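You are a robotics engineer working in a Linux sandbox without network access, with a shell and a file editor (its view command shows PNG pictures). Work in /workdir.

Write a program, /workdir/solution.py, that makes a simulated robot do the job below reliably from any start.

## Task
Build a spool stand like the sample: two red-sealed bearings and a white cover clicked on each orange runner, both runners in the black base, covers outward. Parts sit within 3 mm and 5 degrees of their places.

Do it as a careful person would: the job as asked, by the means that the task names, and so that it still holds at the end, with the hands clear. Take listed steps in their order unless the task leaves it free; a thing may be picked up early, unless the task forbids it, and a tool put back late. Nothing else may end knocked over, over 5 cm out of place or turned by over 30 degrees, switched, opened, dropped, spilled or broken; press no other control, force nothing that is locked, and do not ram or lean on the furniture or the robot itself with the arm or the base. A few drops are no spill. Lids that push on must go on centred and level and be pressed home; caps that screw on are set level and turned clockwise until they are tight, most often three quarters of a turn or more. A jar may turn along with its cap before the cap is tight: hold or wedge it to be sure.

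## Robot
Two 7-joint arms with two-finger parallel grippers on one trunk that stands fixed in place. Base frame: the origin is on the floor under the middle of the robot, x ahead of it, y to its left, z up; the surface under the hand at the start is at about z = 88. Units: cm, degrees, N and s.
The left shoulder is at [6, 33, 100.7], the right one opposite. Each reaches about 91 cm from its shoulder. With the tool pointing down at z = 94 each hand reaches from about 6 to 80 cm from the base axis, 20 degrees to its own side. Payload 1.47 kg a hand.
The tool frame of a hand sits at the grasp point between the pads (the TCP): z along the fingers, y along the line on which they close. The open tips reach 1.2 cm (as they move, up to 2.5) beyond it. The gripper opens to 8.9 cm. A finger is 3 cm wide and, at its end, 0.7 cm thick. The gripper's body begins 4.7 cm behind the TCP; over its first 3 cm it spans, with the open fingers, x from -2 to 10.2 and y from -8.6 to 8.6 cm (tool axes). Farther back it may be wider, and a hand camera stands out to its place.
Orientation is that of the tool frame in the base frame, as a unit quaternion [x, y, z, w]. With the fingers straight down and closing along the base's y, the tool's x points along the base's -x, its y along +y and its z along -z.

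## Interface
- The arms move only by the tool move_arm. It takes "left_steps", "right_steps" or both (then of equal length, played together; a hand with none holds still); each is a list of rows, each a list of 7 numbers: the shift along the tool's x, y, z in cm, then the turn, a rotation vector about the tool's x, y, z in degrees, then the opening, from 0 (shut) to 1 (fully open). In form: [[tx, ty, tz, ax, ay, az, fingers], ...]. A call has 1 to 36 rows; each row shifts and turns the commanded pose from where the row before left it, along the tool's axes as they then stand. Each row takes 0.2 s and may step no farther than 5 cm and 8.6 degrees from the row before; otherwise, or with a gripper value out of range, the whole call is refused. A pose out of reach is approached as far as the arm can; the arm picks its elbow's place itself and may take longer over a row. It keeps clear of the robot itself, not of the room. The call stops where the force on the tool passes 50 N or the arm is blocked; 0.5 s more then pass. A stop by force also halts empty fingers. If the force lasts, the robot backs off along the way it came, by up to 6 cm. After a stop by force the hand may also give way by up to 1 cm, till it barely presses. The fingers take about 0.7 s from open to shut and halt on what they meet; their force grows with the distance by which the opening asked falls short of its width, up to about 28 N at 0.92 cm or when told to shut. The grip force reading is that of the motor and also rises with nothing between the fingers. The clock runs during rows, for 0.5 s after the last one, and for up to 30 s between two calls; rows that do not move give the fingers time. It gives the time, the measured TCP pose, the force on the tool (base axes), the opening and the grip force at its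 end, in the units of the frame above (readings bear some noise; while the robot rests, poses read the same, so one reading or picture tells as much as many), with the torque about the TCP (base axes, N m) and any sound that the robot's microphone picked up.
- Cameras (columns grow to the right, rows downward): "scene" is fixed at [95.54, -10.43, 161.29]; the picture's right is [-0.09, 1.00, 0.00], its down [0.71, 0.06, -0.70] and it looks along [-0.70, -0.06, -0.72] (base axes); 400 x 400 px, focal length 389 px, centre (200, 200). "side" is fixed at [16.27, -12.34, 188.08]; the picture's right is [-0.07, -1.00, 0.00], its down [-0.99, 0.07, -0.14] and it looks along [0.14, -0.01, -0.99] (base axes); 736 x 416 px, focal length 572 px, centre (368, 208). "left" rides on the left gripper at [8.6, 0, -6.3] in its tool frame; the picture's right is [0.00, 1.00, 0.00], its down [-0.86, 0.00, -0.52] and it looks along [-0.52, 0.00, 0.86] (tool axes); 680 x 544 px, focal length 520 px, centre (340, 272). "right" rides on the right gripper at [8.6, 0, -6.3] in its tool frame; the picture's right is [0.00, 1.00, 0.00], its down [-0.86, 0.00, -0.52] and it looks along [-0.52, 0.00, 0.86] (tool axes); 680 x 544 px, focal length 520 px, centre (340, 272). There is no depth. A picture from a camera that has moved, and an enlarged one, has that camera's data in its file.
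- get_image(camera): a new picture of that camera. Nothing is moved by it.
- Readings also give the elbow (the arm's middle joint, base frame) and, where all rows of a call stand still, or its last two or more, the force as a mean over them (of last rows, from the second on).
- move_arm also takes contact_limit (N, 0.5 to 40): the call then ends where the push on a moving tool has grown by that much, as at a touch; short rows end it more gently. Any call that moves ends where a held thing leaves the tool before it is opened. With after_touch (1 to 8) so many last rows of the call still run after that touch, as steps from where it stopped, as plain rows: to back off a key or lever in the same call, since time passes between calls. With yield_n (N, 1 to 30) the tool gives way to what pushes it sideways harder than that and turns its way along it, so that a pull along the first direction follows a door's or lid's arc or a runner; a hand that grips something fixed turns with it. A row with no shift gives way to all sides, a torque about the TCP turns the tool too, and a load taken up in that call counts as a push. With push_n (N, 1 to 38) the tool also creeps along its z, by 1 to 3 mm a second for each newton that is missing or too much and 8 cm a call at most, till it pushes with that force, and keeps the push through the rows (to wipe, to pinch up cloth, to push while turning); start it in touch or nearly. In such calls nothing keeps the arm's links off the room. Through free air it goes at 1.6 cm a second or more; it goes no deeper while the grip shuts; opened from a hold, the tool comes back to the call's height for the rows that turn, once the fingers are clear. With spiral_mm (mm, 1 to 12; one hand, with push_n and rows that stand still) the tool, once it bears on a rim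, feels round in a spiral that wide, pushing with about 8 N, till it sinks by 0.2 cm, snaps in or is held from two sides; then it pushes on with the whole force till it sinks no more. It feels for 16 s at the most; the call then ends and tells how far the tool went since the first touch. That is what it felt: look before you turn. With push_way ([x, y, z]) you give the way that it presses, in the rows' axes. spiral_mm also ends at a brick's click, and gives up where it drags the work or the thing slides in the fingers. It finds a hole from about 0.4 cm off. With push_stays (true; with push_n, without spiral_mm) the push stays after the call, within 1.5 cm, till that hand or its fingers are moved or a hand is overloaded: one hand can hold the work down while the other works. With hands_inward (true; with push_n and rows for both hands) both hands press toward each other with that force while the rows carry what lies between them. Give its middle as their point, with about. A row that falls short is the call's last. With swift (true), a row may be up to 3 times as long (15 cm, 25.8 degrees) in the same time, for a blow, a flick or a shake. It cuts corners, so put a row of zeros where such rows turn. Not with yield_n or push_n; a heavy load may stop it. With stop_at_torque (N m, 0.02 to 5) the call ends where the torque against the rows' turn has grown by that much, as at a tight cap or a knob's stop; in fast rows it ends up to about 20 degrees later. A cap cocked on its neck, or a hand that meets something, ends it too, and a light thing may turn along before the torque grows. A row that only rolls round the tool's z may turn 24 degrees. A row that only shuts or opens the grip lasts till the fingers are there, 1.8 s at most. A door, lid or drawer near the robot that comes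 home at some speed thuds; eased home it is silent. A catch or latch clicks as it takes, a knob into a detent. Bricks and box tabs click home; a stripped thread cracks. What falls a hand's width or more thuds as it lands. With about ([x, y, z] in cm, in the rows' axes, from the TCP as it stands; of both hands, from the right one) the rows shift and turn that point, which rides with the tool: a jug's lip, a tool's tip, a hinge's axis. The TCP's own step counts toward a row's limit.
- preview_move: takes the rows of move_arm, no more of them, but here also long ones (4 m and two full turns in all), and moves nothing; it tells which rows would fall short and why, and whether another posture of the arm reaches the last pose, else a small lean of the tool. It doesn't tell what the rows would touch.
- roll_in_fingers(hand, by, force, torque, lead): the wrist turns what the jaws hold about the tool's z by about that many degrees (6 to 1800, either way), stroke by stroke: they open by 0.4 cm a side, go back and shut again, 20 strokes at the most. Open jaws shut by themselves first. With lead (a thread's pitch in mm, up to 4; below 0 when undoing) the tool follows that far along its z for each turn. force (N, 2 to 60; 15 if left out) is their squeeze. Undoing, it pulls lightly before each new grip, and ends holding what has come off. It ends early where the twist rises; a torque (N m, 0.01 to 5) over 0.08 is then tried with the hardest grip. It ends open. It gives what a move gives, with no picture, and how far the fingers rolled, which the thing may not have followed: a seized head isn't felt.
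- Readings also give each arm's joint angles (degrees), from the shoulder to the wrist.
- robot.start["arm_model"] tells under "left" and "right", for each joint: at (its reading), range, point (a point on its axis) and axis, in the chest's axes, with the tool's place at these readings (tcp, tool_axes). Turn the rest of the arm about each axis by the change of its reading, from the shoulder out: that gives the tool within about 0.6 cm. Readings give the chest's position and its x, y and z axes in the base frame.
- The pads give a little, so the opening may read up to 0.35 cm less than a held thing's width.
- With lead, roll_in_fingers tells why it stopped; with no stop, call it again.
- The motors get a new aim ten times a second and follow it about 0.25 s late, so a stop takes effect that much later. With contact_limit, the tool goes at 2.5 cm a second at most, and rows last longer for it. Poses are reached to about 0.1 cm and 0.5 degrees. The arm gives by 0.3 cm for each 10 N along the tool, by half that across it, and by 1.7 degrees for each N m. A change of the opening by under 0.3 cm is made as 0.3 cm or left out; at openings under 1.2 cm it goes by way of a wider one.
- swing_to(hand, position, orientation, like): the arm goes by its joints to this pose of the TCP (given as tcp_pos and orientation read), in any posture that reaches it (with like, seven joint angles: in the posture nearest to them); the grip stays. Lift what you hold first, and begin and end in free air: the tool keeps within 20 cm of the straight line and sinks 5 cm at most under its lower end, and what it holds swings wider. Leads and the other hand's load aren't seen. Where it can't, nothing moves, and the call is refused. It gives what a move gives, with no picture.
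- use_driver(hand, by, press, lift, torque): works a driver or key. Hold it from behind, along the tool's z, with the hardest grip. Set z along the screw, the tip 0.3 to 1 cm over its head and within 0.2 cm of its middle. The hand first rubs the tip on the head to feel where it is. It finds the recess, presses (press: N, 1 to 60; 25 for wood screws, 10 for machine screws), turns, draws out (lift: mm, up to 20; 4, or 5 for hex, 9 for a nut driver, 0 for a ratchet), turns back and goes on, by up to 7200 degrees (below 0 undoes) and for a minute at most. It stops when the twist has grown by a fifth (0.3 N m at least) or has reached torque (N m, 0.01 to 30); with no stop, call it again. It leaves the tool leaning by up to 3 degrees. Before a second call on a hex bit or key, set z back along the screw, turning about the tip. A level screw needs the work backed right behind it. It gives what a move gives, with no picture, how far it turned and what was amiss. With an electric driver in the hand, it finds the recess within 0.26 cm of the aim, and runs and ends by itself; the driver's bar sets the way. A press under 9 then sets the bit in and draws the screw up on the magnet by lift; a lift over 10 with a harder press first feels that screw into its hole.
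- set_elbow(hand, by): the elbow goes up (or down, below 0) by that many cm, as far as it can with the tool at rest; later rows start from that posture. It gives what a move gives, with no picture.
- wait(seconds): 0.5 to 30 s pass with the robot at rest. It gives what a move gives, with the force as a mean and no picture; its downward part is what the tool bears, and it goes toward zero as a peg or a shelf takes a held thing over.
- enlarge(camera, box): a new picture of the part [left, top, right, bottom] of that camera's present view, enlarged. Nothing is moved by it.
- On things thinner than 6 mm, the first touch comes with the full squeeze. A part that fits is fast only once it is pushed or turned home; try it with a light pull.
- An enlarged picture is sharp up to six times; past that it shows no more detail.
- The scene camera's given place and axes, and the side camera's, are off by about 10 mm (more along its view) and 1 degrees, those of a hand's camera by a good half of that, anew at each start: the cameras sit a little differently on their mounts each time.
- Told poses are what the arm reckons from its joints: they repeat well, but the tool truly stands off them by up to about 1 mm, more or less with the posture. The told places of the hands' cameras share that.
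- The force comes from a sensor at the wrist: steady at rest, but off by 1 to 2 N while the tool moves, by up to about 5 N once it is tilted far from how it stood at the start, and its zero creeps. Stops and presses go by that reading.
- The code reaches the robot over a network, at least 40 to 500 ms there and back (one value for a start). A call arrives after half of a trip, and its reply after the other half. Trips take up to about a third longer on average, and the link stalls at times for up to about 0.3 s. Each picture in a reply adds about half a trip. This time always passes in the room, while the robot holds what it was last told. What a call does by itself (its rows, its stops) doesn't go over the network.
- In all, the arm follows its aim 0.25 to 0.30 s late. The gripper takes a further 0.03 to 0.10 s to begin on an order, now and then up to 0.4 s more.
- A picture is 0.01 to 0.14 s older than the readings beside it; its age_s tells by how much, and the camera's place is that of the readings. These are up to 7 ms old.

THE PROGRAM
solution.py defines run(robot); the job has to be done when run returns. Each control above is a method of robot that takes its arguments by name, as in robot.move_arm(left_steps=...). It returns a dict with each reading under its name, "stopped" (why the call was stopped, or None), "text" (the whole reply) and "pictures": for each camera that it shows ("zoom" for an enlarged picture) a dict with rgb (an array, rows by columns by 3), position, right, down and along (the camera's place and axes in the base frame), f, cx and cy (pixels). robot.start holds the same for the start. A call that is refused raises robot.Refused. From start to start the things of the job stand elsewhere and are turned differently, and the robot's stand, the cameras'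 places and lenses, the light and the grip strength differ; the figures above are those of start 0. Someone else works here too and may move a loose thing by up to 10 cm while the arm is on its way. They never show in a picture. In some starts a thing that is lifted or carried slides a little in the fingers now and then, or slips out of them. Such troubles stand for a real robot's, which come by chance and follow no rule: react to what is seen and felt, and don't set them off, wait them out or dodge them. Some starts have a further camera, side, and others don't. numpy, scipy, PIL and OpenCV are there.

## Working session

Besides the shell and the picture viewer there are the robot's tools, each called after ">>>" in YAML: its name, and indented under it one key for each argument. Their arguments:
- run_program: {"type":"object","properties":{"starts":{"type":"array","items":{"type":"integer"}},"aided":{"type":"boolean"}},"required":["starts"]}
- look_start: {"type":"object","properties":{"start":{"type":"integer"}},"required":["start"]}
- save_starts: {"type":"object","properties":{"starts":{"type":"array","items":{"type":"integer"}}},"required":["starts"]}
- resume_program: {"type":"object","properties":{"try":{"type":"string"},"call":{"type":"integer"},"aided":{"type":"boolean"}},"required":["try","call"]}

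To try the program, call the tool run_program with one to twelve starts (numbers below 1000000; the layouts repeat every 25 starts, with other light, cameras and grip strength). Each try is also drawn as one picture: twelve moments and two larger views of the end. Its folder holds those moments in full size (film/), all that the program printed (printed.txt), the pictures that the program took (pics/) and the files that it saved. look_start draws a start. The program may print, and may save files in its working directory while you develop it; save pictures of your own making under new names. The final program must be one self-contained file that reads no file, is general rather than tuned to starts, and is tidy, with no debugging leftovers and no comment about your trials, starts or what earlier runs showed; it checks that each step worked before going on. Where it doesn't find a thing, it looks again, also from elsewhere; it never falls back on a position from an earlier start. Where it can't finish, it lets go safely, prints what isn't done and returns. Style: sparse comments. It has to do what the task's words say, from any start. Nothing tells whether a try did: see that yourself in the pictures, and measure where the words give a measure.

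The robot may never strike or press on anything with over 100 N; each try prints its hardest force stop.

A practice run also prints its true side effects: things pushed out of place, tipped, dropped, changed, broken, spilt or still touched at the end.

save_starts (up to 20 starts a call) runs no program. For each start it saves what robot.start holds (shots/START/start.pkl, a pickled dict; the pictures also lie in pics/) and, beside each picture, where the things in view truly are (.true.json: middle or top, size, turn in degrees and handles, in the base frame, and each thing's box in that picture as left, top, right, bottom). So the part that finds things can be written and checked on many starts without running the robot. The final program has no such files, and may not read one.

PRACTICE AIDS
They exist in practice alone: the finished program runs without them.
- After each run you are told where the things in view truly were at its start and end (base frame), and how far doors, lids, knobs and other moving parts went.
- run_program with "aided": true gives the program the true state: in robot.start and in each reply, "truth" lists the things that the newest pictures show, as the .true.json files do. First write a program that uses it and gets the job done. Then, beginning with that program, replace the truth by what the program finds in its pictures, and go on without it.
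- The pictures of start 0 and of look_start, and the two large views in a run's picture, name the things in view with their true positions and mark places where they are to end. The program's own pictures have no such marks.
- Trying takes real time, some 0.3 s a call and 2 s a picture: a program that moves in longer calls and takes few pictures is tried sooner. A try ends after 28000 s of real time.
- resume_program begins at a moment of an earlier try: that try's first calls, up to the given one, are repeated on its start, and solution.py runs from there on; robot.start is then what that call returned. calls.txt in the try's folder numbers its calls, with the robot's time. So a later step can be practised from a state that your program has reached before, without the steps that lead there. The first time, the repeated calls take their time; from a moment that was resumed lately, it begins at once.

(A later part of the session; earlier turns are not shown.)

>>> run_program:
  starts: [2]

```text
start 2: the program ran to its end; ended at 32 s after 13 calls; force stops 1, the hardest at 50 N; side effects: spares lid is still touched; picture: runs/007_start2/film.png
truly, at the start (base frame, cm): stand base middle [53.0, -19.1, 88.7], turned -1.0 degrees; runner middle [33.6, 19.6, 89.1], turned -127.0 degrees; red-sealed bearing middle [33.7, -18.5, 88.3], turned 28.0 degrees; red-sealed bearing middle [49.3, 2.9, 88.3], turned 44.0 degrees; runner middle [45.4, 13.3, 89.1], turned -108.0 degrees; red-sealed bearing middle [39.6, -18.3, 88.3], turned 5.0 degrees; red-sealed bearing middle [39.1, 2.9, 88.3], turned 96.0 degrees; runner cover middle [42.4, -3.9, 88.5], turned -7.0 degrees; runner cover middle [57.8, -6.5, 88.5], turned -3.0 degrees; sample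 stand middle [39.6, -39.4, 90.8], turned -146.0 degrees; spares case latch middle [60.6, 22.0, 96.5], slid to 0.0 (shut 0.0, open 2.6); spares case lid middle [66.6, 17.7, 97.7], turned to -0.0 degrees (shut 0.0, open 96.0); spares case middle [66.4, 17.9, 92.4], turned -125.0 degrees; printer door middle [79.3, 2.9, 105.3], turned to 57.1 degrees (shut 0.0, open 100.0)
truly, at the end (base frame, cm): stand base middle [53.0, -19.1, 88.7], turned -1.0 degrees; runner middle [33.6, 19.6, 89.1], turned -127.0 degrees; red-sealed bearing middle [33.7, -18.5, 88.3], turned 28.0 degrees; red-sealed bearing middle [49.3, 2.9, 88.3], turned 44.0 degrees; runner middle [45.4, 13.3, 89.1], turned -108.0 degrees; red-sealed bearing middle [39.6, -18.3, 88.3], turned 5.0 degrees; red-sealed bearing middle [39.1, 2.9, 88.3], turned 96.0 degrees; runner cover middle [42.4, -3.9, 88.5], turned -7.0 degrees; runner cover middle [57.8, -6.5, 88.5], turned -3.0 degrees; spares case latch middle [60.6, 22.0, 96.5], slid to -0.0 (shut 0.0, open 2.6); spares case lid middle [66.6, 17.7, 97.7], turned to -0.0 degrees (shut 0.0, open 96.0); spares case middle [66.4, 17.9, 92.4], turned -125.0 degrees; sample stand middle [39.6, -39.4, 90.8], turned -146.0 degrees; steel parts dish middle [68.5, 41.5, 90.1], turned -90.0 degrees; round rubber mat middle [81.0, 5.4, 88.2], turned -90.0 degrees; printer door middle [79.3, 2.9, 105.3], turned to 57.1 degrees (shut 0.0, open 100.0)
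truly, parts that move: spares case latch slides from 0 (shut) to 26 (open) mm: 0 at the start, 0 to 0 on the way, -0 at the end; spares case lid turns from 0 (shut) to 96 (open) degrees: -0 at the start, -0 to -0 on the way, -0 at the end; printer door turns from 0 (shut) to 100 (open) degrees: 57.1 at the start, 57.1 to 57.1 on the way, 57.1 at the end
Not finished: the left arm fell short: stopped in row 2 (left hand): the force on the tool passed its limit at 50 N (the readings are from after the stop); the commanded pose is now the measured one
calls 13 cpu 6
```

```bash
cd /workdir && ls && wc -l src/*.py && cat runs/007_start2/log.txt | head -80 && cat runs/007_start2/calls.txt | head -30
```

```text
__pycache__
build.sh
dv.py
lib0.py
lib1.py
mont.py
pics
runs
shots
show.py
solution.py
src
start0
t.py
t2.py
t3.py
t4.py
v
  202 src/a_geom.py
  281 src/b_vision.py
  185 src/c_arm.py
  154 src/d_table.py
  343 src/e_job.py
  285 src/f_build.py
   62 src/z_dev.py
 1512 total
> take_stock 
  edge 27.0 base(53.26,-18.91,88.00 y178.8 t0.0) runner(43.30,14.11,88.00 y-108.3 t0.0) cover(41.40,-5.41,88.00 y-6.8 t0.0) runner(31.80,20.80,88.00 y-126.6 t0.0) cover(56.98,-8.01,88.00 y-2.4 t0.0) bearing(38.36,3.15,88.00 y136.2 t0.0) bearing(33.57,-18.44,88.00 y77.4 t0.0) bearing(39.45,-18.25,88.00 y-171.4 t0.0) bearing(48.72,3.18,88.00 y-150.6 t0.0)
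      #1 6.8 move_ l (29.91,34.98,113.94 y-0.2 t179.8) F[-0.1, 0.0, 0.1] w8.88 j3=-5 j7=0 ez126   
      #2 12.5 move_ r (33.88,-24.96,120.15 y-0.1 t149.1) F[0.4, 0.2, -0.2] w8.88 j3=20 j7=-12 ez118   
      #4 14.8 move_ r (48.85,-25.04,120.24 y-0.2 t149.0) F[0.4, 0.0, 0.0] w8.88 j3=35 j7=-10 ez126   
      #6 17.2 move_ r (29.98,-35.03,113.93 y-0.1 t180.0) F[0.8, -0.1, -0.2] w8.88 j3=17 j7=-23 ez124   
      #7 19.9 move_ l (33.90,10.02,120.06 y0.1 t149.0) F[-0.7, -0.3, 1.6] w8.88 j3=28 j7=30 ez125   
      #9 22.1 move_ l (48.96,10.05,120.19 y0.1 t149.0) F[-0.6, -0.1, 1.6] w8.88 j3=32 j7=29 ez130   
> take_stock 
  edge 27.0 base(53.26,-18.91,88.00 y178.8 t0.0) runner(43.30,14.11,88.00 y-108.3 t0.0) cover(41.40,-5.41,88.00 y-6.8 t0.0) runner(33.17,20.18,88.00 y-127.0 t0.0) cover(58.01,-8.22,88.00 y-2.6 t0.0) bearing(38.36,3.15,88.00 y136.2 t0.0) bearing(33.57,-18.44,88.00 y77.4 t0.0) bearing(39.45,-18.25,88.00 y-171.4 t0.0) bearing(50.13,2.61,88.00 y175.1 t0.0)
> calibrate L
      #11 27.9 move_ l (48.96,10.04,120.16 y0.1 t149.0) F[-0.7, -0.2, 1.5] w1.48 j3=32 j7=29 ez130   
      #12 31.0 move_ l (53.56,16.80,98.02 y-90.0 t179.7) F[-0.1, -0.3, 0.6] w1.48 j3=20 j7=-70 ez129   
      #13 32.2 move_ l (53.44,16.75,94.93 y-89.9 t179.5) F[-0.9, 0.1, 0.7] w1.45 j3=20 j7=-69 ez129  stopped in row 2 (left hand): the force on the tool passed its limit at 50 N (the readings are from after the stop); the commanded {'stops so far': '1, the hardest at 50 N'}
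Not finished: the left arm fell short: stopped in row 2 (left hand): the force on the tool passed its limit at 50 N (the readings are from after the stop); the commanded pose is now the measured one
1 6.8 s move_arm
2 12.5 s move_arm
3 12.6 s get_image
4 14.8 s move_arm
5 14.9 s get_image
6 17.2 s move_arm
7 19.9 s move_arm
8 20.0 s get_image
9 22.1 s move_arm
10 22.3 s get_image
11 27.9 s move_arm
12 31.0 s move_arm
13 32.2 s move_arm
```

```bash
cd /workdir && cat src/a_geom.py src/b_vision.py
```

```text
"""Builds a spool stand: bearings and a cover on each runner, both runners upright in the base.

Units are cm, degrees and N. Poses are 4 x 4 matrices in the robot's base frame.
"""
import functools
import itertools

import cv2
import numpy as np
from scipy import ndimage
from scipy.optimize import least_squares
from scipy.spatial import ConvexHull
from scipy.spatial.distance import cdist
from scipy.spatial.transform import Rotation

inv = np.linalg.inv
norm = np.linalg.norm


class Trouble(Exception):
    """A step did not work."""


# ---------------------------------------------------------------- poses

def frame(rotation=np.eye(3), origin=(0, 0, 0)):
    pose = np.eye(4)
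    pose[:3, :3], pose[:3, 3] = rotation, origin
    return pose


def shift(x=0.0, y=0.0, z=0.0):
    return frame(origin=(x, y, z))


def twist(vector):
    """Pose from a shift and a rotation vector."""
    return frame(cv2.Rodrigues(np.radians(np.asarray(vector[3:], float)))[0], vector[:3])


def turn(x=0.0, y=0.0, z=0.0):
    return twist((0, 0, 0, x, y, z))


def rotvec(pose):
    return Rotation.from_matrix(pose[:3, :3]).as_rotvec(degrees=True)


def apply(pose, points):
    return np.asarray(points, float) @ pose[:3, :3].T + pose[:3, 3]


def raised(pose, by):
    return shift(z=by) @ pose


def heading(vector):
    return np.degrees(np.arctan2(vector[1], vector[0]))


def wrap(angle):
    return (angle + 180) % 360 - 180


def angle_between(a, b):
    return np.degrees(np.arctan2(norm(np.cross(a, b)), np.dot(a, b)))


DOWN = turn(y=180)
UP = np.array([0.0, 0.0, 1.0])


# ---------------------------------------------------------------- shapes of the parts
# Runner and cover: x along the part, y from the edge that meets the base, z out of the lower face.

PLATE, WIDTH, TONGUE, PEG_TOP, COVER_SEAT, RIB = 0.8, 3.68, 1.15, 2.2, 1.6, 0.3
AXLES, MIDDLE_PEG = ((-4.215, 2.95), (4.215, 2.95)), (0.0, 1.1)
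BEARING_RADIUS, BEARING_HEIGHT, BEARING_SEAT = 1.1, 0.7, 0.85
BASE_HEIGHT, SLOT_OFFSET = 1.5, 1.35


def circle(centre, radius, count=24):
    angles = np.arange(count) * 2 * np.pi / count
    return np.asarray(centre) + radius * np.c_[np.cos(angles), np.sin(angles)]


def rectangle(x0, x1, y0, y1):
    return np.array([(x0, y0), (x1, y0), (x1, y1), (x0, y1)], float)


def level(outline, z):
    return np.c_[outline, np.full(len(outline), z)]


def prism(outline, z0, z1):
    return np.vstack([level(outline, z0), level(outline, z1)])


class Shape:
    """Convex solids, and closed curves on their faces, each with its colour."""

    def __init__(self, solids, marks=()):
        self.solids, self.marks = list(solids), list(marks)
        self.points = np.vstack([points for _, points in self.solids])
        self.centre = (self.points.min(0) + self.points.max(0)) / 2

    def at(self, pose):
        return Shape([(colour, apply(pose, points)) for colour, points in self.solids],
                     [(colour, apply(pose, points), pose[:3, :3] @ face, side)
                      for colour, points, face, side in self.marks])

    def plain(self):
        return Shape(('steel', points) for _, points in self.solids)

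    def __add__(self, other):
        return Shape(self.solids + other.solids, self.marks + other.marks)


def plate_outline():
    half = np.array([(5.6, 0), (5.6, 2.25), (5.42, 2.99), (4.9, 3.5), (4.43, WIDTH)])
    return np.vstack([half, half[::-1] * (-1, 1)])


def creases(outline, z0, z1):
    return [('crease', level(outline, z1), UP, 1), ('crease', level(outline, z0), -UP, 1)]


def runner_shape():
    tongue = np.vstack([prism(rectangle(-2.5, 2.5, 0.15 - TONGUE, 0.3), 0, PLATE),
                        prism(rectangle(-2.35, 2.35, -TONGUE, 0), 0.15, PLATE - 0.15)])
    pegs = [np.vstack([prism(circle(at, 0.38), PLATE, PEG_TOP - 0.12), level(circle(at, 0.3), PEG_TOP)])
            for at in (*AXLES, MIDDLE_PEG)]
    block = prism(rectangle(-2.58, 2.58, 0.2, 1.98), PLATE, COVER_SEAT)
    return Shape([('orange', points) for points in (prism(plate_outline(), 0, PLATE), tongue, block, *pegs)],
                 creases(plate_outline(), 0, PLATE))


def cover_shape():
    rib = prism(rectangle(-2.3, 2.3, 2.0, 2.3), PLATE, PLATE + RIB)
    holes = [('hole', level(circle(at, 0.4), z), face, 1)
             for at in (*AXLES, MIDDLE_PEG) for z, face in ((PLATE, UP), (0, -UP))]
    return Shape([('white', prism(plate_outline(), 0, PLATE)), ('white', rib)],
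                 holes + creases(plate_outline(), 0, PLATE))


def bearing_shape():
    seals = [('red', level(circle((0, 0), radius, 48), z), face, side)
             for radius, side in ((0.915, 1), (0.595, -1)) for z, face in ((BEARING_HEIGHT, UP), (0, -UP))]
    return Shape([('steel', prism(circle((0, 0), BEARING_RADIUS), 0, BEARING_HEIGHT))], seals)


def base_shape():
    corners = np.vstack([circle(at, 0.6, 16) for at in rectangle(-5.6, 5.6, -3.4, 3.4)])
    slots = [level(rectangle(-2.53, 2.53, y - 0.42, y + 0.42), BASE_HEIGHT) for y in (-SLOT_OFFSET, SLOT_OFFSET)]
    return Shape([('black', prism(corners, 0, BASE_HEIGHT))], [('hole', slot, UP, 1) for slot in slots])


SHAPES = {'runner': runner_shape(), 'cover': cover_shape(), 'bearing': bearing_shape(), 'base': base_shape()}


class Part:
    """A loose part, with whatever has been mounted on it."""

    def __init__(self, kind, pose=None):
        self.kind, self.pose = kind, pose
        self.mounted = {}
        self.search = 0.25 if kind == 'bearing' else 1.0

    @property
    def shape(self):
        return sum((part.shape.at(SEATS[seat]) for seat, part in self.mounted.items()), SHAPES[self.kind])

    @property
    def centre(self):
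        return apply(self.pose, SHAPES[self.kind].centre)

    @property
    def colours(self):
        own = {'runner': 'orange', 'cover': 'bright', 'bearing': 'red', 'base': 'black'}[self.kind]
        return (own, 'bright') if 'cover' in self.mounted else (own,)


SEATS = {
    'axle 1': shift(*AXLES[0], BEARING_SEAT),
    'axle 2': shift(*AXLES[1], BEARING_SEAT),
    'cover': shift(z=COVER_SEAT),
    'slot 1': shift(0, PLATE / 2 - SLOT_OFFSET, BASE_HEIGHT) @ turn(x=90),
    'slot 2': turn(z=180) @ shift(0, PLATE / 2 - SLOT_OFFSET, BASE_HEIGHT) @ turn(x=90),
}


def tip_reach(opening):
    """How far the finger tips stand beyond the TCP; the fingers swing on 5.5 cm links."""
    return np.sqrt(5.5 ** 2 - (opening / 2 - 0.9) ** 2) - 3.0


def finger_shape(opening):
    inner, tip = opening / 2, tip_reach(opening)
    return Shape(('steel', prism(rectangle(-1.6, 1.6, side * inner, side * (inner + thick)), -4.0, end))
                 for side in (-1, 1) for thick, end in ((0.75, tip), (1.4, tip - 1.8)))


# ---------------------------------------------------------------- seeing

TABLE = 88.0
WOOD = (0.17, 0.24, 4.85)
ON_TABLE = (3, 3, 0.1, 0, 0, 30)


def ramp(values, zero, one):
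    return np.clip((values - zero) / (one - zero), 0, 1)


class View:
    """A hand camera's picture, with colours judged against the wood of the table."""

    def __init__(self, picture, correction, blockers, wood=WOOD):
        axes = np.column_stack([picture[key] for key in ('right', 'down', 'along')])
        self.told = frame(Rotation.from_matrix(axes).as_matrix(), picture['position'])
        self.pose = self.told @ correction
        self.f, self.middle = picture['f'], np.array([picture['cx'], picture['cy']]) - 0.5
        self.blockers = blockers
        rgb = cv2.GaussianBlur(np.asarray(picture['rgb'], np.float32), (0, 0), 0.8)
        self.size = np.array(rgb.shape[1::-1])
        red, green, blue = cv2.split(rgb + 6)
        tones = np.dstack([np.log(red / green), np.log(green / blue), np.log(green)])
        woody = (abs(tones[..., 0] - 0.19) < 0.13) & (abs(tones[..., 1] - 0.28) < 0.14)
        self.wood = np.median(tones[woody][::7], 0) if woody.mean() > 0.12 else np.float32(wood)
        warm, yellow, light = cv2.split(tones - self.wood)
        grey = ramp(warm + yellow, -0.1, -0.26)
        self.likeness = {
            'orange': ramp(warm, 0.15, 0.35) * ramp(yellow, -0.02, 0.1),
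            'red': ramp(warm - yellow, 0.2, 0.4) * ramp(yellow, 0.08, -0.02),
            'white': grey * ramp(light, -1.25, -0.95),
            'black': np.maximum(grey * ramp(light, -0.2, -0.5), ramp(light, -1.2, -1.5)),
            'bright': grey * ramp(light, -0.45, -0.2),
            'wood': ramp(abs(warm - 0.03), 0.14, 0.08) * ramp(abs(yellow - 0.03), 0.18, 0.1) * (light > -1.1),
        }
        # Linear mixes that vanish on the surroundings, so that shadows do not shift an edge.
        self.signal = {
            'orange': red - np.exp(self.wood[0]) * green,
            'red': red - green,
            'white': blue - 0.7 * np.exp(-self.wood[0] - self.wood[1]) * red,
            'black': -40 * np.log(red),
            'hole': -40 * np.log(green),
            'crease': 40 * np.log(red),
        }

    def project(self, points, camera=None):
        local = apply(inv(self.pose if camera is None else camera), points)
        return self.middle + self.f * local[..., :2] / np.maximum(local[..., 2:], 0.5)

    def on_plane(self, pixels, z):
        rays = np.c_[(pixels - self.middle) / self.f, np.ones(len(pixels))] @ self.pose[:3, :3].T
        return self.pose[:3, 3] + rays * (z - self.pose[2, 3]) / np.minimum(rays[:, 2:], -0.05)

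    def scale(self, point):
        return self.f / max(apply(inv(self.pose), point)[2], 1.0)

    def inside(self, pixels, margin=0):
        return np.all((pixels >= margin) & (pixels <= self.size - 1 - margin), -1)

    def mask(self, shape):
        mask = np.zeros(self.size[::-1], np.uint8)
        for _, points in shape.solids:
            cv2.fillConvexPoly(mask, cv2.convexHull(np.rint(self.project(points)).astype(np.int32)), 1)
        return mask > 0

    def sample(self, image, pixels):
        pixels = np.asarray(pixels, np.float32)
        grid = pixels.reshape(len(pixels), -1, 2)
        values = cv2.remap(image, grid, None, cv2.INTER_LINEAR, borderMode=cv2.BORDER_REPLICATE)
        return values.reshape(pixels.shape[:-1])


def along_curve(points, pixels, spacing):
    """Evenly spread points of a closed convex curve, and the outward normals of its picture."""
    sides = np.roll(pixels, -1, 0) - pixels
    lengths = norm(sides, axis=1) + 1e-9
    ends = np.cumsum(lengths)
    count = max(int(ends[-1] / spacing), 12)
    places = (np.arange(count) + 0.5) * ends[-1] / count
    side = np.searchsorted(ends, places)
    rest = ((ends[side] - places) / lengths[side])[:, None]
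    sense = np.sign(np.sum(pixels[:, 0] * sides[:, 1] - pixels[:, 1] * sides[:, 0]))
    normals = sense * sides[side, ::-1] * (1, -1) / lengths[side, None]
    return points[side] * rest + np.roll(points, -1, 0)[side] * (1 - rest), normals


def first_hits(view, solids, pixels):
    """For each pixel's ray, the depth and the colour of the nearest solid."""
    rays = np.c_[(pixels - view.middle) / view.f, np.ones(len(pixels))]
    depth, colours = np.full(len(pixels), np.inf), np.full(len(pixels), '', 'U6')
    to_camera = inv(view.pose)
    for colour, points in solids:
        faces = ConvexHull(apply(to_camera, points)).equations
        slope = rays @ faces[:, :3].T
        cut = -faces[:, 3] / np.where(abs(slope) < 1e-9, 1e-9, slope)
        enter, leave = np.where(slope < 0, cut, 0).max(1), np.where(slope >= 0, cut, np.inf).min(1)
        hit = (enter < leave) & (enter < depth)
        depth[hit], colours[hit] = enter[hit], colour
    return depth, colours


def visible_edges(view, shape, pose, fine=True):
    """Points of the shape at which the picture should change colour: points, normals, colours."""
    placed = shape.at(pose)
    spacing = np.clip(0.12 * view.scale(placed.centre), 2.5, 8)
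    curves = []
    for colour, points in placed.solids:
        if colour != 'steel':
            pixels = view.project(points)
            hull = cv2.convexHull(pixels.astype(np.float32), returnPoints=False)[:, 0]
            curves.append((*along_curve(points[hull], pixels[hull], spacing), colour))
    for colour, points, face, side in placed.marks:
        if (fine or colour == 'red') and angle_between(face, view.pose[:3, 3] - points[0]) < 68:
            points, normals = along_curve(points, view.project(points), 0.7 * spacing)
            curves.append((points, side * normals, colour))
    if not curves:
        return np.zeros((0, 3)), np.zeros((0, 2)), np.zeros(0, 'U6')
    points, normals = (np.vstack([curve[i] for curve in curves]) for i in (0, 1))
    colours = np.concatenate([[colour] * len(spread) for spread, _, colour in curves])
    pixels = view.project(points)
    probes = np.vstack([pixels + reach * normals for reach in (-2, 1, 3, 7)])
    depth, behind = (a.reshape(4, -1) for a in first_hits(view, placed.solids + view.blockers.solids, probes))
    hidden = (depth < apply(inv(view.pose), points)[:, 2] - 0.3) & (behind != colours)
    blends = (behind[1:] == colours) | ((behind[1:] == 'steel') & (colours == 'white'))
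    keep = view.inside(pixels, 5) & ~hidden[:3].any(0) & ~blends[:2].any(0)
    # A side face that shows only as a thin strip has two edges that cannot be told apart.
    crease, same = colours == 'crease', behind[1:] == behind[0]
    strip = crease & same[0] & ~same[2]
    beside = (cdist(pixels, pixels[strip]) < 8) & (normals @ normals[strip].T > 0.95)
    keep &= ~beside.any(1) & (~crease | same.all(0))
    return apply(inv(pose), points[keep]), normals[keep], colours[keep]


def find_edges(view, pixels, normals, colours, reach):
    """How far along each normal the picture's edge lies; NaN where there is none."""
    steps = np.arange(-int(reach) - 6, int(reach) + 6.1, 0.5)
    offsets = np.full(len(pixels), np.nan)
    for colour in set(colours):
        rows = np.flatnonzero(colours == colour)
        lines = pixels[rows, None] + steps[:, None] * normals[rows, None]
        across = normals[rows, None, ::-1] * (1.5, -1.5)
        signal = sum(view.sample(view.signal[colour], lines + k * across) for k in (-1, 0, 1)) / 3
        fall = -ndimage.gaussian_filter1d(signal, 1.5, axis=1, order=1)
        if colour == 'crease':
            fall = abs(fall)
        if colour in ('hole', 'crease'):
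            near, seen = np.broadcast_to(abs(steps) <= min(reach, 5), fall.shape), True
        else:
            likeness = view.sample(view.likeness[colour], lines)
            change = ndimage.correlate1d(likeness, np.r_[np.ones(8), 0, -np.ones(8)] / 8, axis=1, mode='nearest')
            score = change * (abs(steps) <= reach) * (1 - 0.3 * abs(steps) / reach)
            near, seen = abs(steps - steps[score.argmax(1), None]) <= 3, score.max(1) > 0.25
        peak = np.where(near, fall, -np.inf).argmax(1)
        before, top, after = (fall[np.arange(len(rows)), peak + k] for k in (-1, 0, 1))
        found = seen & (top >= before) & (top >= after) & (top > 0.5)
        exact = steps[peak] + 0.25 * (after - before) / np.maximum(2 * top - before - after, 1e-6)
        offsets[rows[found]] = exact[found]
    return offsets


class Fit:
    """The pose at which a shape's edges match a picture.

    freedom gives the expected error of the guess along and about `axes`; 0 holds that part fixed.
    """

    def __init__(self, view, shape, guess, freedom=ON_TABLE, axes=np.eye(3), search=1.0):
        self.view, self.shape, self.pose, self.score, self.count = view, shape, guess, 0.0, 0
        pivot = frame(axes, apply(guess, shape.centre))
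        local, freedom = inv(pivot) @ guess, np.array(freedom, float)
        scale = view.scale(pivot[:3, 3])
        state = np.zeros(6)

        def posed(values):
            return pivot @ twist(values * freedom) @ local

        for part in (1, 0.7, 0.35, 0.15, 0, 0) if search else (0, 0, 0):
            reach = max(part * search * scale, 4)
            points, normals, colours = visible_edges(view, shape, posed(state), reach < 6 and part < 0.3)
            if len(points) < 12:
                return
            pixels = view.project(apply(posed(state), points))
            offsets = find_edges(view, pixels, normals, colours, reach)
            seen = np.isfinite(offsets)
            if seen.sum() < 10:
                return
            points, normals, targets = points[seen], normals[seen], (pixels + offsets[:, None] * normals)[seen]

            def misses(values):
                return np.sum((view.project(apply(posed(values), points)) - targets) * normals, 1)

            miss = misses(state)
            slopes = np.column_stack([(misses(state + 1e-3 * unit) - miss) / 1e-3 for unit in np.eye(6)])
            for softness in (1, 0.5, 0.3, 0.2, 0.15):
                weighted = slopes.T * 0.3 / (1 + (miss / (softness * reach)) ** 2) * (4 / reach) ** 2
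                state -= np.linalg.solve(weighted @ slopes + np.eye(6), weighted @ miss + state)
                miss = misses(state)
        close = abs(miss) < max(1.3, 0.035 * scale)
        weights = np.where(colours == 'crease', 0.3, 1.0)
        self.pose, self.count, self.score = posed(state), int(close.sum()), weights[seen][close].sum() / weights.sum()
        self.points, self.normals, self.targets = points[close], normals[close], targets[close]

    def merit(self):
        return self.score * min(self.count, 40)

    def convincing(self, least=0.6):
        """Most of the shape is in view, its edges match and its faces have the right colours."""
        if self.score < least:
            return False
        view, placed = self.view, self.shape.at(self.pose)
        pixels = np.argwhere(view.mask(placed))[::11, ::-1]
        free = ~view.mask(view.blockers)[pixels[:, 1], pixels[:, 0]]
        if free.mean() * view.inside(view.project(placed.points)).mean() < 0.5 or self.count < 30:
            return False
        colours = first_hits(view, placed.solids + view.blockers.solids, pixels)[1]
        return all(view.sample(view.likeness[colour], pixels[colours == colour]).mean() > 0.55
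                   for colour in ('orange', 'white', 'black') if np.mean(colours == colour) > 0.15)

    def stands_alone(self):
        """There is mostly wood around it, so it is no piece of something bigger."""
        view, placed = self.view, self.shape.at(self.pose)
        gap = ndimage.distance_transform_edt(~view.mask(placed)) / view.scale(placed.centre)
        around = (gap > 0.35) & (gap < 1.1) & ~view.mask(view.blockers)
        return around.any() and view.likeness['wood'][around].mean() > 0.65


def best_fit(view, shape, guesses, freedom=ON_TABLE, axes=np.eye(3), search=1.0):
    best = max((Fit(view, shape, guess, freedom, axes, search) for guess in guesses), key=Fit.merit)
    if 0.3 < best.score < 0.8:
        nearby = [best.pose @ shift(*step) for step in circle((0, 0), 0.2, 4)]
        best = max([best] + [Fit(view, shape, guess, freedom, axes, 0) for guess in nearby], key=Fit.merit)
    return best


def blobs(view, colours):
    """Pixel lists of the patches that have one of these colours."""
    mask = np.uint8((sum(view.likeness[colour] for colour in colours) > 0.5) & ~view.mask(view.blockers))
    if colours == ('red',):
        mask = cv2.morphologyEx(mask, cv2.MORPH_CLOSE, np.ones((7, 7)))
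    else:
        mask = cv2.morphologyEx(mask, cv2.MORPH_OPEN, np.ones((7, 7)))
    count, labels, stats, _ = cv2.connectedComponentsWithStats(mask)
    return [np.argwhere(labels == i)[:, ::-1] for i in range(1, count) if stats[i, cv2.CC_STAT_AREA] > 15]


def detect(view, part, table, freedom=ON_TABLE, rest=np.eye(4)):
    """Fits of all things in the picture that look like this part lying on the table."""
    shape, found = part.shape, []
    lying = apply(rest, shape.points)
    low, high = lying.min(0), lying.max(0)
    middle, length = (low + high) / 2, high[0] - low[0]
    for pixels in blobs(view, part.colours):
        spots = view.on_plane(pixels, table + 0.75 * (high[2] - low[2]))[:, :2]
        spread, directions = np.linalg.eigh(np.cov(spots.T))
        if not 0.55 * length < np.sqrt(12 * spread[1]) < 1.3 * length:
            continue
        guesses = [shift(*spots.mean(0), table) @ turn(z=heading(directions[:, 1]) + flip)
                   @ shift(-middle[0], -middle[1], -low[2]) @ rest
                   for flip in ((0,) if part.kind in ('bearing', 'base') else (0, 180))]
        fit = best_fit(view, shape, guesses, freedom, search=part.search)
        if fit.convincing() and (part.kind == 'bearing' or fit.stands_alone()):
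            found.append(fit)
    return found


def camera_correction(groups, table):
    """The camera's offset on its mount, from fits of resting parts seen from several sides."""
    def misses(values):
        result = []
        for fits, (x, y, yaw) in zip(groups, values[6:].reshape(-1, 3)):
            pose = shift(x, y, table - fits[0].pose[2, 3]) @ fits[0].pose @ turn(z=yaw)
            for fit in fits:
                pixels = fit.view.project(apply(pose, fit.points), fit.view.told @ twist(values[:6]))
                result.append(np.sum((pixels - fit.targets) * fit.normals, 1))
        return np.concatenate(result + [0.1 * values])

    solved = least_squares(misses, np.zeros(6 + 3 * len(groups)), loss='soft_l1')
    return twist(solved.x[:6]), np.percentile(abs(solved.fun), 90)
```

```bash
cd /workdir && cat src/c_arm.py src/d_table.py
```

```text
# ---------------------------------------------------------------- the arms

FULL_OPENING = 8.9


class Chain:
    """Kinematics of one arm, for postures with the elbow up."""

    def __init__(self, start, side):
        model = start['arm_model'][side]
        chest = frame(np.transpose(start['chest axes']), start['chest position'])
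        self.at, self.range = np.array(model['at']), np.array(model['range'])
        self.points, self.axes = apply(chest, model['point']), np.array(model['axis']) @ chest[:3, :3].T
        self.tool = chest @ frame(np.transpose(model['tool_axes']), model['tcp'])
        self.shoulder = self.points[0]
        self.roll_sense = np.sign(self.axes[6] @ self.tool[:3, 2])
        self.span = norm(self.points[3] - self.shoulder) + norm(self.points[4] - self.points[3])
        wrist = apply(inv(self.tool), self.points[5])
        self.wrist_back, self.wrist_side = -wrist[2], norm(wrist[:2])

    def forward(self, joints):
        pose, points, axes = np.eye(4), [], []
        for angle, point, axis in zip(joints - self.at, self.points, self.axes):
            points.append(apply(pose, point))
            axes.append(pose[:3, :3] @ axis)
            rotation = cv2.Rodrigues(np.radians(angle) * axis)[0]
            pose = pose @ frame(rotation, point - rotation @ point)
        return pose @ self.tool, np.array(points), np.array(axes)

    def solve(self, goal):
        bearing = heading(goal[:3, 3] - self.wrist_back * goal[:3, 2] - self.shoulder)
        joints = np.array([bearing * self.axes[0, 2], 15, 0, 70, 0, 55, 0.0])
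        joints[6] = self.roll_sense * lean_and_roll(inv(self.forward(joints)[0]) @ goal)[1]
        for _ in range(40):
            pose, points, axes = self.forward(joints)
            miss = np.r_[goal[:3, 3] - pose[:3, 3], 30 * np.radians(rotvec(goal @ inv(pose)))]
            if norm(miss) < 0.1:
                joints[6] = wrap(joints[6])
                return joints
            slopes = np.vstack([np.cross(axes, pose[:3, 3] - points).T, 30 * axes.T])
            slopes[:, 2] = 0
            step = np.degrees(slopes.T @ np.linalg.solve(slopes @ slopes.T + 0.5 * np.eye(6), miss))
            joints += step * min(1, 20 / abs(step).max())
        return None

    def slack(self, goal):
        """How far the arm is from being stretched."""
        shoulder = apply(inv(goal), self.shoulder)
        return self.span - np.hypot(norm(shoulder[:2]) - self.wrist_side, shoulder[2] + self.wrist_back)

    def strain(self, goal):
        """0 for an easy pose, about 1 near a limit of the arm, infinite beyond it."""
        slack, outward = self.slack(goal), goal[:3, 3] - self.shoulder
        if slack < 1 or norm(outward[:2]) < 20:
            return np.inf
        roll = abs(wrap(heading(goal[:3, 0]) - heading(outward)))
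        if goal[2, 2] > -0.995:
            joints = self.solve(goal)
            if joints is None or joints[5] < 18 or np.any(abs(joints - self.range.mean(1)) > np.ptp(self.range, 1) / 2 - 10):
                return np.inf
            roll = abs(joints[6])
        return ramp(slack, 3, 1) + ramp(roll, 110, 155) + roll / 900 if roll < 155 else np.inf


def lean_and_roll(step):
    """Splits a turn into the lean of the z axis (a rotation vector) and the roll about it."""
    axis = np.cross(UP, step[:3, 2])
    lean = axis / max(norm(axis), 1e-9) * angle_between(UP, step[:3, 2])
    return lean, heading((turn(*-lean) @ step)[:3, 0])


def straight_way(start, goal, pace, extra_roll=0):
    lean, roll = lean_and_roll(inv(start) @ goal)
    roll, way = roll + extra_roll, goal[:3, 3] - start[:3, 3]
    count = int(max(norm(way) / pace, np.hypot(norm(lean), roll) / 8)) + 1
    return [shift(*(t * way)) @ start @ turn(*(t * lean)) @ turn(z=t * roll) for t in np.linspace(0, 1, count + 1)]


class Link:
    """The robot, and its latest readings."""

    def __init__(self, robot):
        self.robot, self.readings = robot, dict(robot.start)

    def __call__(self, control, **arguments):
        try:
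            reply = getattr(self.robot, control)(**arguments)
        except self.robot.Refused as refusal:
            raise Trouble(f'{control} was refused: {refusal}') from None
        self.readings.update(reply)
        return reply


class Arm:
    def __init__(self, link, side):
        self.link, self.side = link, side
        self.sign = 1 if side == 'left' else -1
        self.chain = Chain(link.readings, side)
        self.aim, self.asked_opening = self.pose, FULL_OPENING
        self.correction, self.wood, self.table = np.eye(4), WOOD, TABLE
        self.load = self.hold = self.load_width = None

    def read(self, name):
        return np.array(self.link.readings[f'{self.side}_{name}'], float)

    @property
    def pose(self):
        return frame(Rotation.from_quat(self.read('orientation')).as_matrix(), self.read('tcp_pos'))

    @property
    def opening(self):
        return float(self.read('grip_width'))

    @property
    def fingers(self):
        return finger_shape(self.opening).at(self.pose)

    def play(self, steps, **options):
        rows = [[*map(float, step), self.asked_opening / FULL_OPENING] for step in steps]
        for first in range(0, len(rows), 36):
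            reply = self.link('move_arm', **{f'{self.side}_steps': rows[first:first + 36]}, **options)
            if reply['stopped']:
                break
        return reply

    def way_to(self, goal, pace=3.5, start=None):
        """Poses on a straight line, rolling the way that the last joint allows."""
        start = self.aim if start is None else start
        roll, joints = lean_and_roll(inv(start) @ goal)[1], self.chain.solve(goal)
        extra = 0
        if joints is not None and abs(roll) > 15:
            needed = self.chain.roll_sense * (joints[6] - self.read('joint angles')[6])
            extra = 360 * round((needed - roll) / 360)
        return straight_way(start, goal, pace, extra)

    def move(self, goal, pace=3.5, settle=0, touch=None):
        """Goes to the goal; with touch, only until the push has grown by that many newtons."""
        way = self.way_to(goal, pace)
        steps = [np.r_[step[:3, 3], rotvec(step)] for step in (inv(a) @ b for a, b in zip(way, way[1:]))]
        reply = self.play(steps + [np.zeros(6)] * settle, **({'contact_limit': touch} if touch else {}))
        miss = inv(goal) @ self.pose
        astray = bool(reply['stopped']) or norm(miss[:3, 3]) > 0.25 or norm(rotvec(miss)) > 1.5
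        self.aim = self.pose if astray else goal @ twist(0.6 * np.r_[miss[:3, 3], rotvec(miss)])
        if self.load:
            self.check_load()
        if not touch and (reply['stopped'] or norm(miss[:3, 3]) > 2.5):
            raise Trouble(f'the {self.side} arm fell short: {reply["stopped"]}')
        return reply

    def move_exactly(self, goal):
        for _ in range(4):
            self.move(goal, pace=1.5, settle=2)
            miss = inv(goal) @ self.pose
            if norm(miss[:2, 3]) < 0.04 and abs(miss[2, 3]) < 0.08 and norm(rotvec(miss)) < 0.3:
                return

    def back_off(self, distance):
        self.move(self.aim @ shift(z=-distance), pace=1.5)

    def set_opening(self, opening):
        opening = float(np.clip(opening, 0, FULL_OPENING))
        if abs(opening - self.asked_opening) > 0.05:
            self.asked_opening = opening
            self.play([np.zeros(6)])

    def take(self, part, hold, width):
        self.set_opening(width - 1.2)
        if abs(self.opening - width + 0.05) > 0.4:
            found = self.opening
            self.set_opening(width + 1.0)
            raise Trouble(f'the fingers shut to {found:.1f} cm on a {part.kind} of {width:.1f} cm')
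        self.load, self.hold, self.load_width = part, hold, self.opening

    def check_load(self):
        part = self.load
        part.pose = self.pose @ self.hold
        if self.opening < self.load_width - 0.6:
            self.load = None
            raise Trouble(f'a {part.kind} slipped out of the {self.side} hand')

    def release(self, gap=1.0):
        self.load = None
        self.set_opening(self.opening + gap)


# ---------------------------------------------------------------- room on the table

@functools.lru_cache(maxsize=64)
def hand_points(opening):
    """Points on the underside of the hand (tool frame), and the room that each should have around it."""
    inner, tip = opening / 2, tip_reach(opening)
    fingers = [(x, side * (inner + out), z) for side in (-1, 1) for x in np.linspace(-1.5, 1.5, 5)
               for out, z in ((0.1, tip), (0.7, tip), (1.3, tip - 1.9), (1.6, tip - 4.5))]
    body = [(x, y, z) for x in (-2.5, 2.5) for y in np.linspace(-inner - 4.4, inner + 4.4, 7) for z in (-4.5, -8)]
    camera = [(x, y, z) for x in (5, 8, 10.8) for y in (-3, 0, 3) for z in (-4.6, -8)]
    wrist = [(x, y, z) for x, y in circle((0, 0), 6.5, 10) for z in (-11, -16, -22)]
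    points = np.array(fingers + body + camera + wrist)
    return points, np.arange(len(points)) >= len(fingers)


class Floorplan:
    """Heights over the table top. Space counts as free only where wood has been seen through it."""

    CORNER, CELL, CELLS, TALL = np.array([5.0, -70.0]), 0.25, (420, 520), 12

    def __init__(self):
        self.coarse = np.full((self.CELLS[0] // 4, self.CELLS[1] // 4), self.TALL, np.float32)
        self.edge = None

    def carve(self, view, fits, table):
        def disc(radius):
            return cv2.getStructuringElement(cv2.MORPH_ELLIPSE, (2 * radius + 1,) * 2)

        free = np.uint8(view.likeness['wood'] > 0.5)
        free = cv2.morphologyEx(free, cv2.MORPH_OPEN, disc(4))
        for fit in fits:
            free |= cv2.dilate(np.uint8(view.mask(fit.shape.at(fit.pose))), disc(5))
        free = cv2.erode(cv2.dilate(free, disc(6)), disc(9))
        spots = self.CORNER + np.indices(self.coarse.shape).reshape(2, -1).T + 0.5
        for height in range(self.TALL):
            pixels = view.project(level(spots, table + height))
            seen = (view.inside(pixels, 3) & (view.sample(free, pixels) > 0)).reshape(self.coarse.shape)
            self.coarse[seen] = np.minimum(self.coarse[seen], height)
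        wood = ndimage.binary_opening(self.coarse == 0, np.ones((3, 9)))
        if wood.any():
            self.edge = self.CORNER[0] + np.percentile(wood.argmax(0)[wood.any(0)], 25)


class Relief:
    """The floor plan with these shapes standing on it."""

    def __init__(self, plan, shapes):
        self.plan = plan
        self.heights = np.kron(plan.coarse, np.ones((4, 4), np.float32))
        front = int((plan.edge + 2 - plan.CORNER[0]) / plan.CELL)
        self.heights[:front] = 0
        for _, points in sorted((solid for shape in shapes for solid in shape.solids), key=lambda s: s[1][:, 2].max()):
            outline = np.int32(np.column_stack(self.cells(points))[:, ::-1])
            cv2.fillConvexPoly(self.heights, cv2.convexHull(outline.copy()), float(points[:, 2].max() - TABLE))
        self.widened = [cv2.dilate(self.heights, cv2.getStructuringElement(cv2.MORPH_ELLIPSE, (size, size)))
                        for size in (1, 3, 7, 11, 27)]
        bare = self.heights == 0
        bare[:front] = False
        self.distances = ndimage.distance_transform_edt(bare) * plan.CELL

    def cells(self, points):
        cells = np.floor((np.asarray(points)[..., :2] - self.plan.CORNER) / self.plan.CELL).astype(int)
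        return tuple(np.moveaxis(np.clip(cells, 0, np.array(self.plan.CELLS) - 1), -1, 0))

    def room(self, points):
        """Distance from each point to the nearest thing or to the table's edge."""
        return self.distances[self.cells(points)]

    def buried(self, points, widening, above=0.0):
        heights = self.widened[widening][self.cells(points)]
        return (points[:, 2] - TABLE < heights + above) & ((heights > 0) | (points[:, 2] < TABLE - 0.3))

    def crowding(self, tool, opening):
        """0 where the hand has ample room, above 10 where it may touch something."""
        points, bulky = hand_points(opening)
        points = apply(tool, points)
        fingers, body = points[~bulky], points[bulky]
        hits = np.count_nonzero(self.buried(points, 0)) + np.count_nonzero(body[:, 2] < TABLE + 1)
        return ((10 + hits if hits else 0) + 2 * self.buried(fingers, 1).any() + 0.5 * self.buried(fingers, 2).any()
                + 2 * self.buried(body, 3, 0.5).any() + 0.7 * self.buried(body, 4, 0.5).any())

    def passable(self, way, opening, carried):
        points = np.vstack([hand_points(opening)[0], carried])
        return not self.buried(np.vstack([apply(tool, points) for tool in way]), 2, 0.8).any()

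    def free_poses(self, part, gap, yaws):
        """Poses at which the part, resting as it does now, keeps this gap to everything else."""
        centre = shift(*-part.centre[:2]) @ part.pose
        hull = cv2.convexHull(np.float32(apply(centre, part.shape.points)[:, :2]))[:, 0]
        outline = level(np.vstack([along_curve(hull, hull, 1.2)[0], hull / 2]), 0)
        spots = np.argwhere(self.distances[::8, ::8] > gap) * 8 * self.plan.CELL + self.plan.CORNER
        for yaw in yaws:
            fits = self.room(spots[:, None] + apply(turn(z=yaw), outline)[:, :2]).min(1) > gap
            turned = turn(z=yaw) @ centre
            yield from (shift(*spot) @ turned for spot in spots[fits])


# ---------------------------------------------------------------- grips

class Grip:
    """A way to take a resting part: `tool` is the hand's pose in the part's frame."""

    def __init__(self, part, spot, yaw, width, lean=0, cost=0.0):
        self.width, self.lean, self.cost = width, lean, cost + abs(lean) / 12
        self.opening = min(width + 1.1, FULL_OPENING)
        # Leaning fingers meet the part near their lower corner.
        along = 1.3 * np.clip(lean / 20, -1, 1)
        rise = (1.5 - abs(along)) * np.sin(np.radians(abs(lean)))
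        self.tool = (inv(part.pose) @ shift(*spot) @ shift(z=rise) @ turn(z=yaw) @ DOWN @ turn(y=lean)
                     @ shift(along, 0, -tip_reach(width)))


def grips_across(part, places, leans):
    """Grips across a long part, at these distances from its middle."""
    yaw, floor = heading(part.pose[:3, 0]), apply(part.pose, part.shape.points)[:, 2].min()
    flat = shift(*part.pose[:2, 3], floor) @ turn(z=yaw)
    solids = [points for _, points in part.shape.at(inv(flat) @ part.pose).solids]
    for x in places:
        between = np.vstack([s for s in solids if s[:, 0].min() < x + 1.4 and s[:, 0].max() > x - 1.4])
        low, high = between.min(0), between.max(0)
        spot = apply(flat, (x, (low[1] + high[1]) / 2, max(0.15, high[2] - 2.6)))
        for flip, lean in itertools.product((0, 180), leans):
            yield Grip(part, spot, yaw + flip, high[1] - low[1], lean, abs(x) / 4)


def grips_for(part, leans=(0,)):
    if part.kind == 'bearing':
        spot = part.centre + (0, 0, 0.12 - BEARING_HEIGHT / 2)
        return [Grip(part, spot, yaw, 2 * BEARING_RADIUS, lean) for yaw in range(0, 360, 15) for lean in leans]
    grips = list(grips_across(part, (0, -1, 1) if part.kind == 'runner' else (0, -1.2, 1.2, -2.6, 2.6), leans))
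    if part.kind == 'runner' and not part.mounted and part.pose[2, 2] > 0.99:
        block = apply(part.pose, (0, 1.0, PLATE + 0.12))
        grips += [Grip(part, block, heading(part.pose[:3, 1]) + flip, 5.16, lean, 1.0)
                  for flip in (0, 180) for lean in leans]
    return grips


def upright_grip(x, flip):
    """The hand's pose on a finished runner, from its upper edge and across its thickness."""
    return shift(x, 3.6, (COVER_SEAT + PLATE + RIB) / 2) @ turn(x=90) @ turn(z=flip)


def cheapest(options, enough=np.inf, most=500):
    """The option of least cost. Each is (first estimate, function giving what comes on top, choice)."""
    best, least = None, enough
    for estimate, rest, choice in sorted(options, key=lambda option: option[0])[:most]:
        if estimate >= least:
            break
        cost = estimate + rest()
        if cost < least:
            best, least = choice, cost
    return best, least
```

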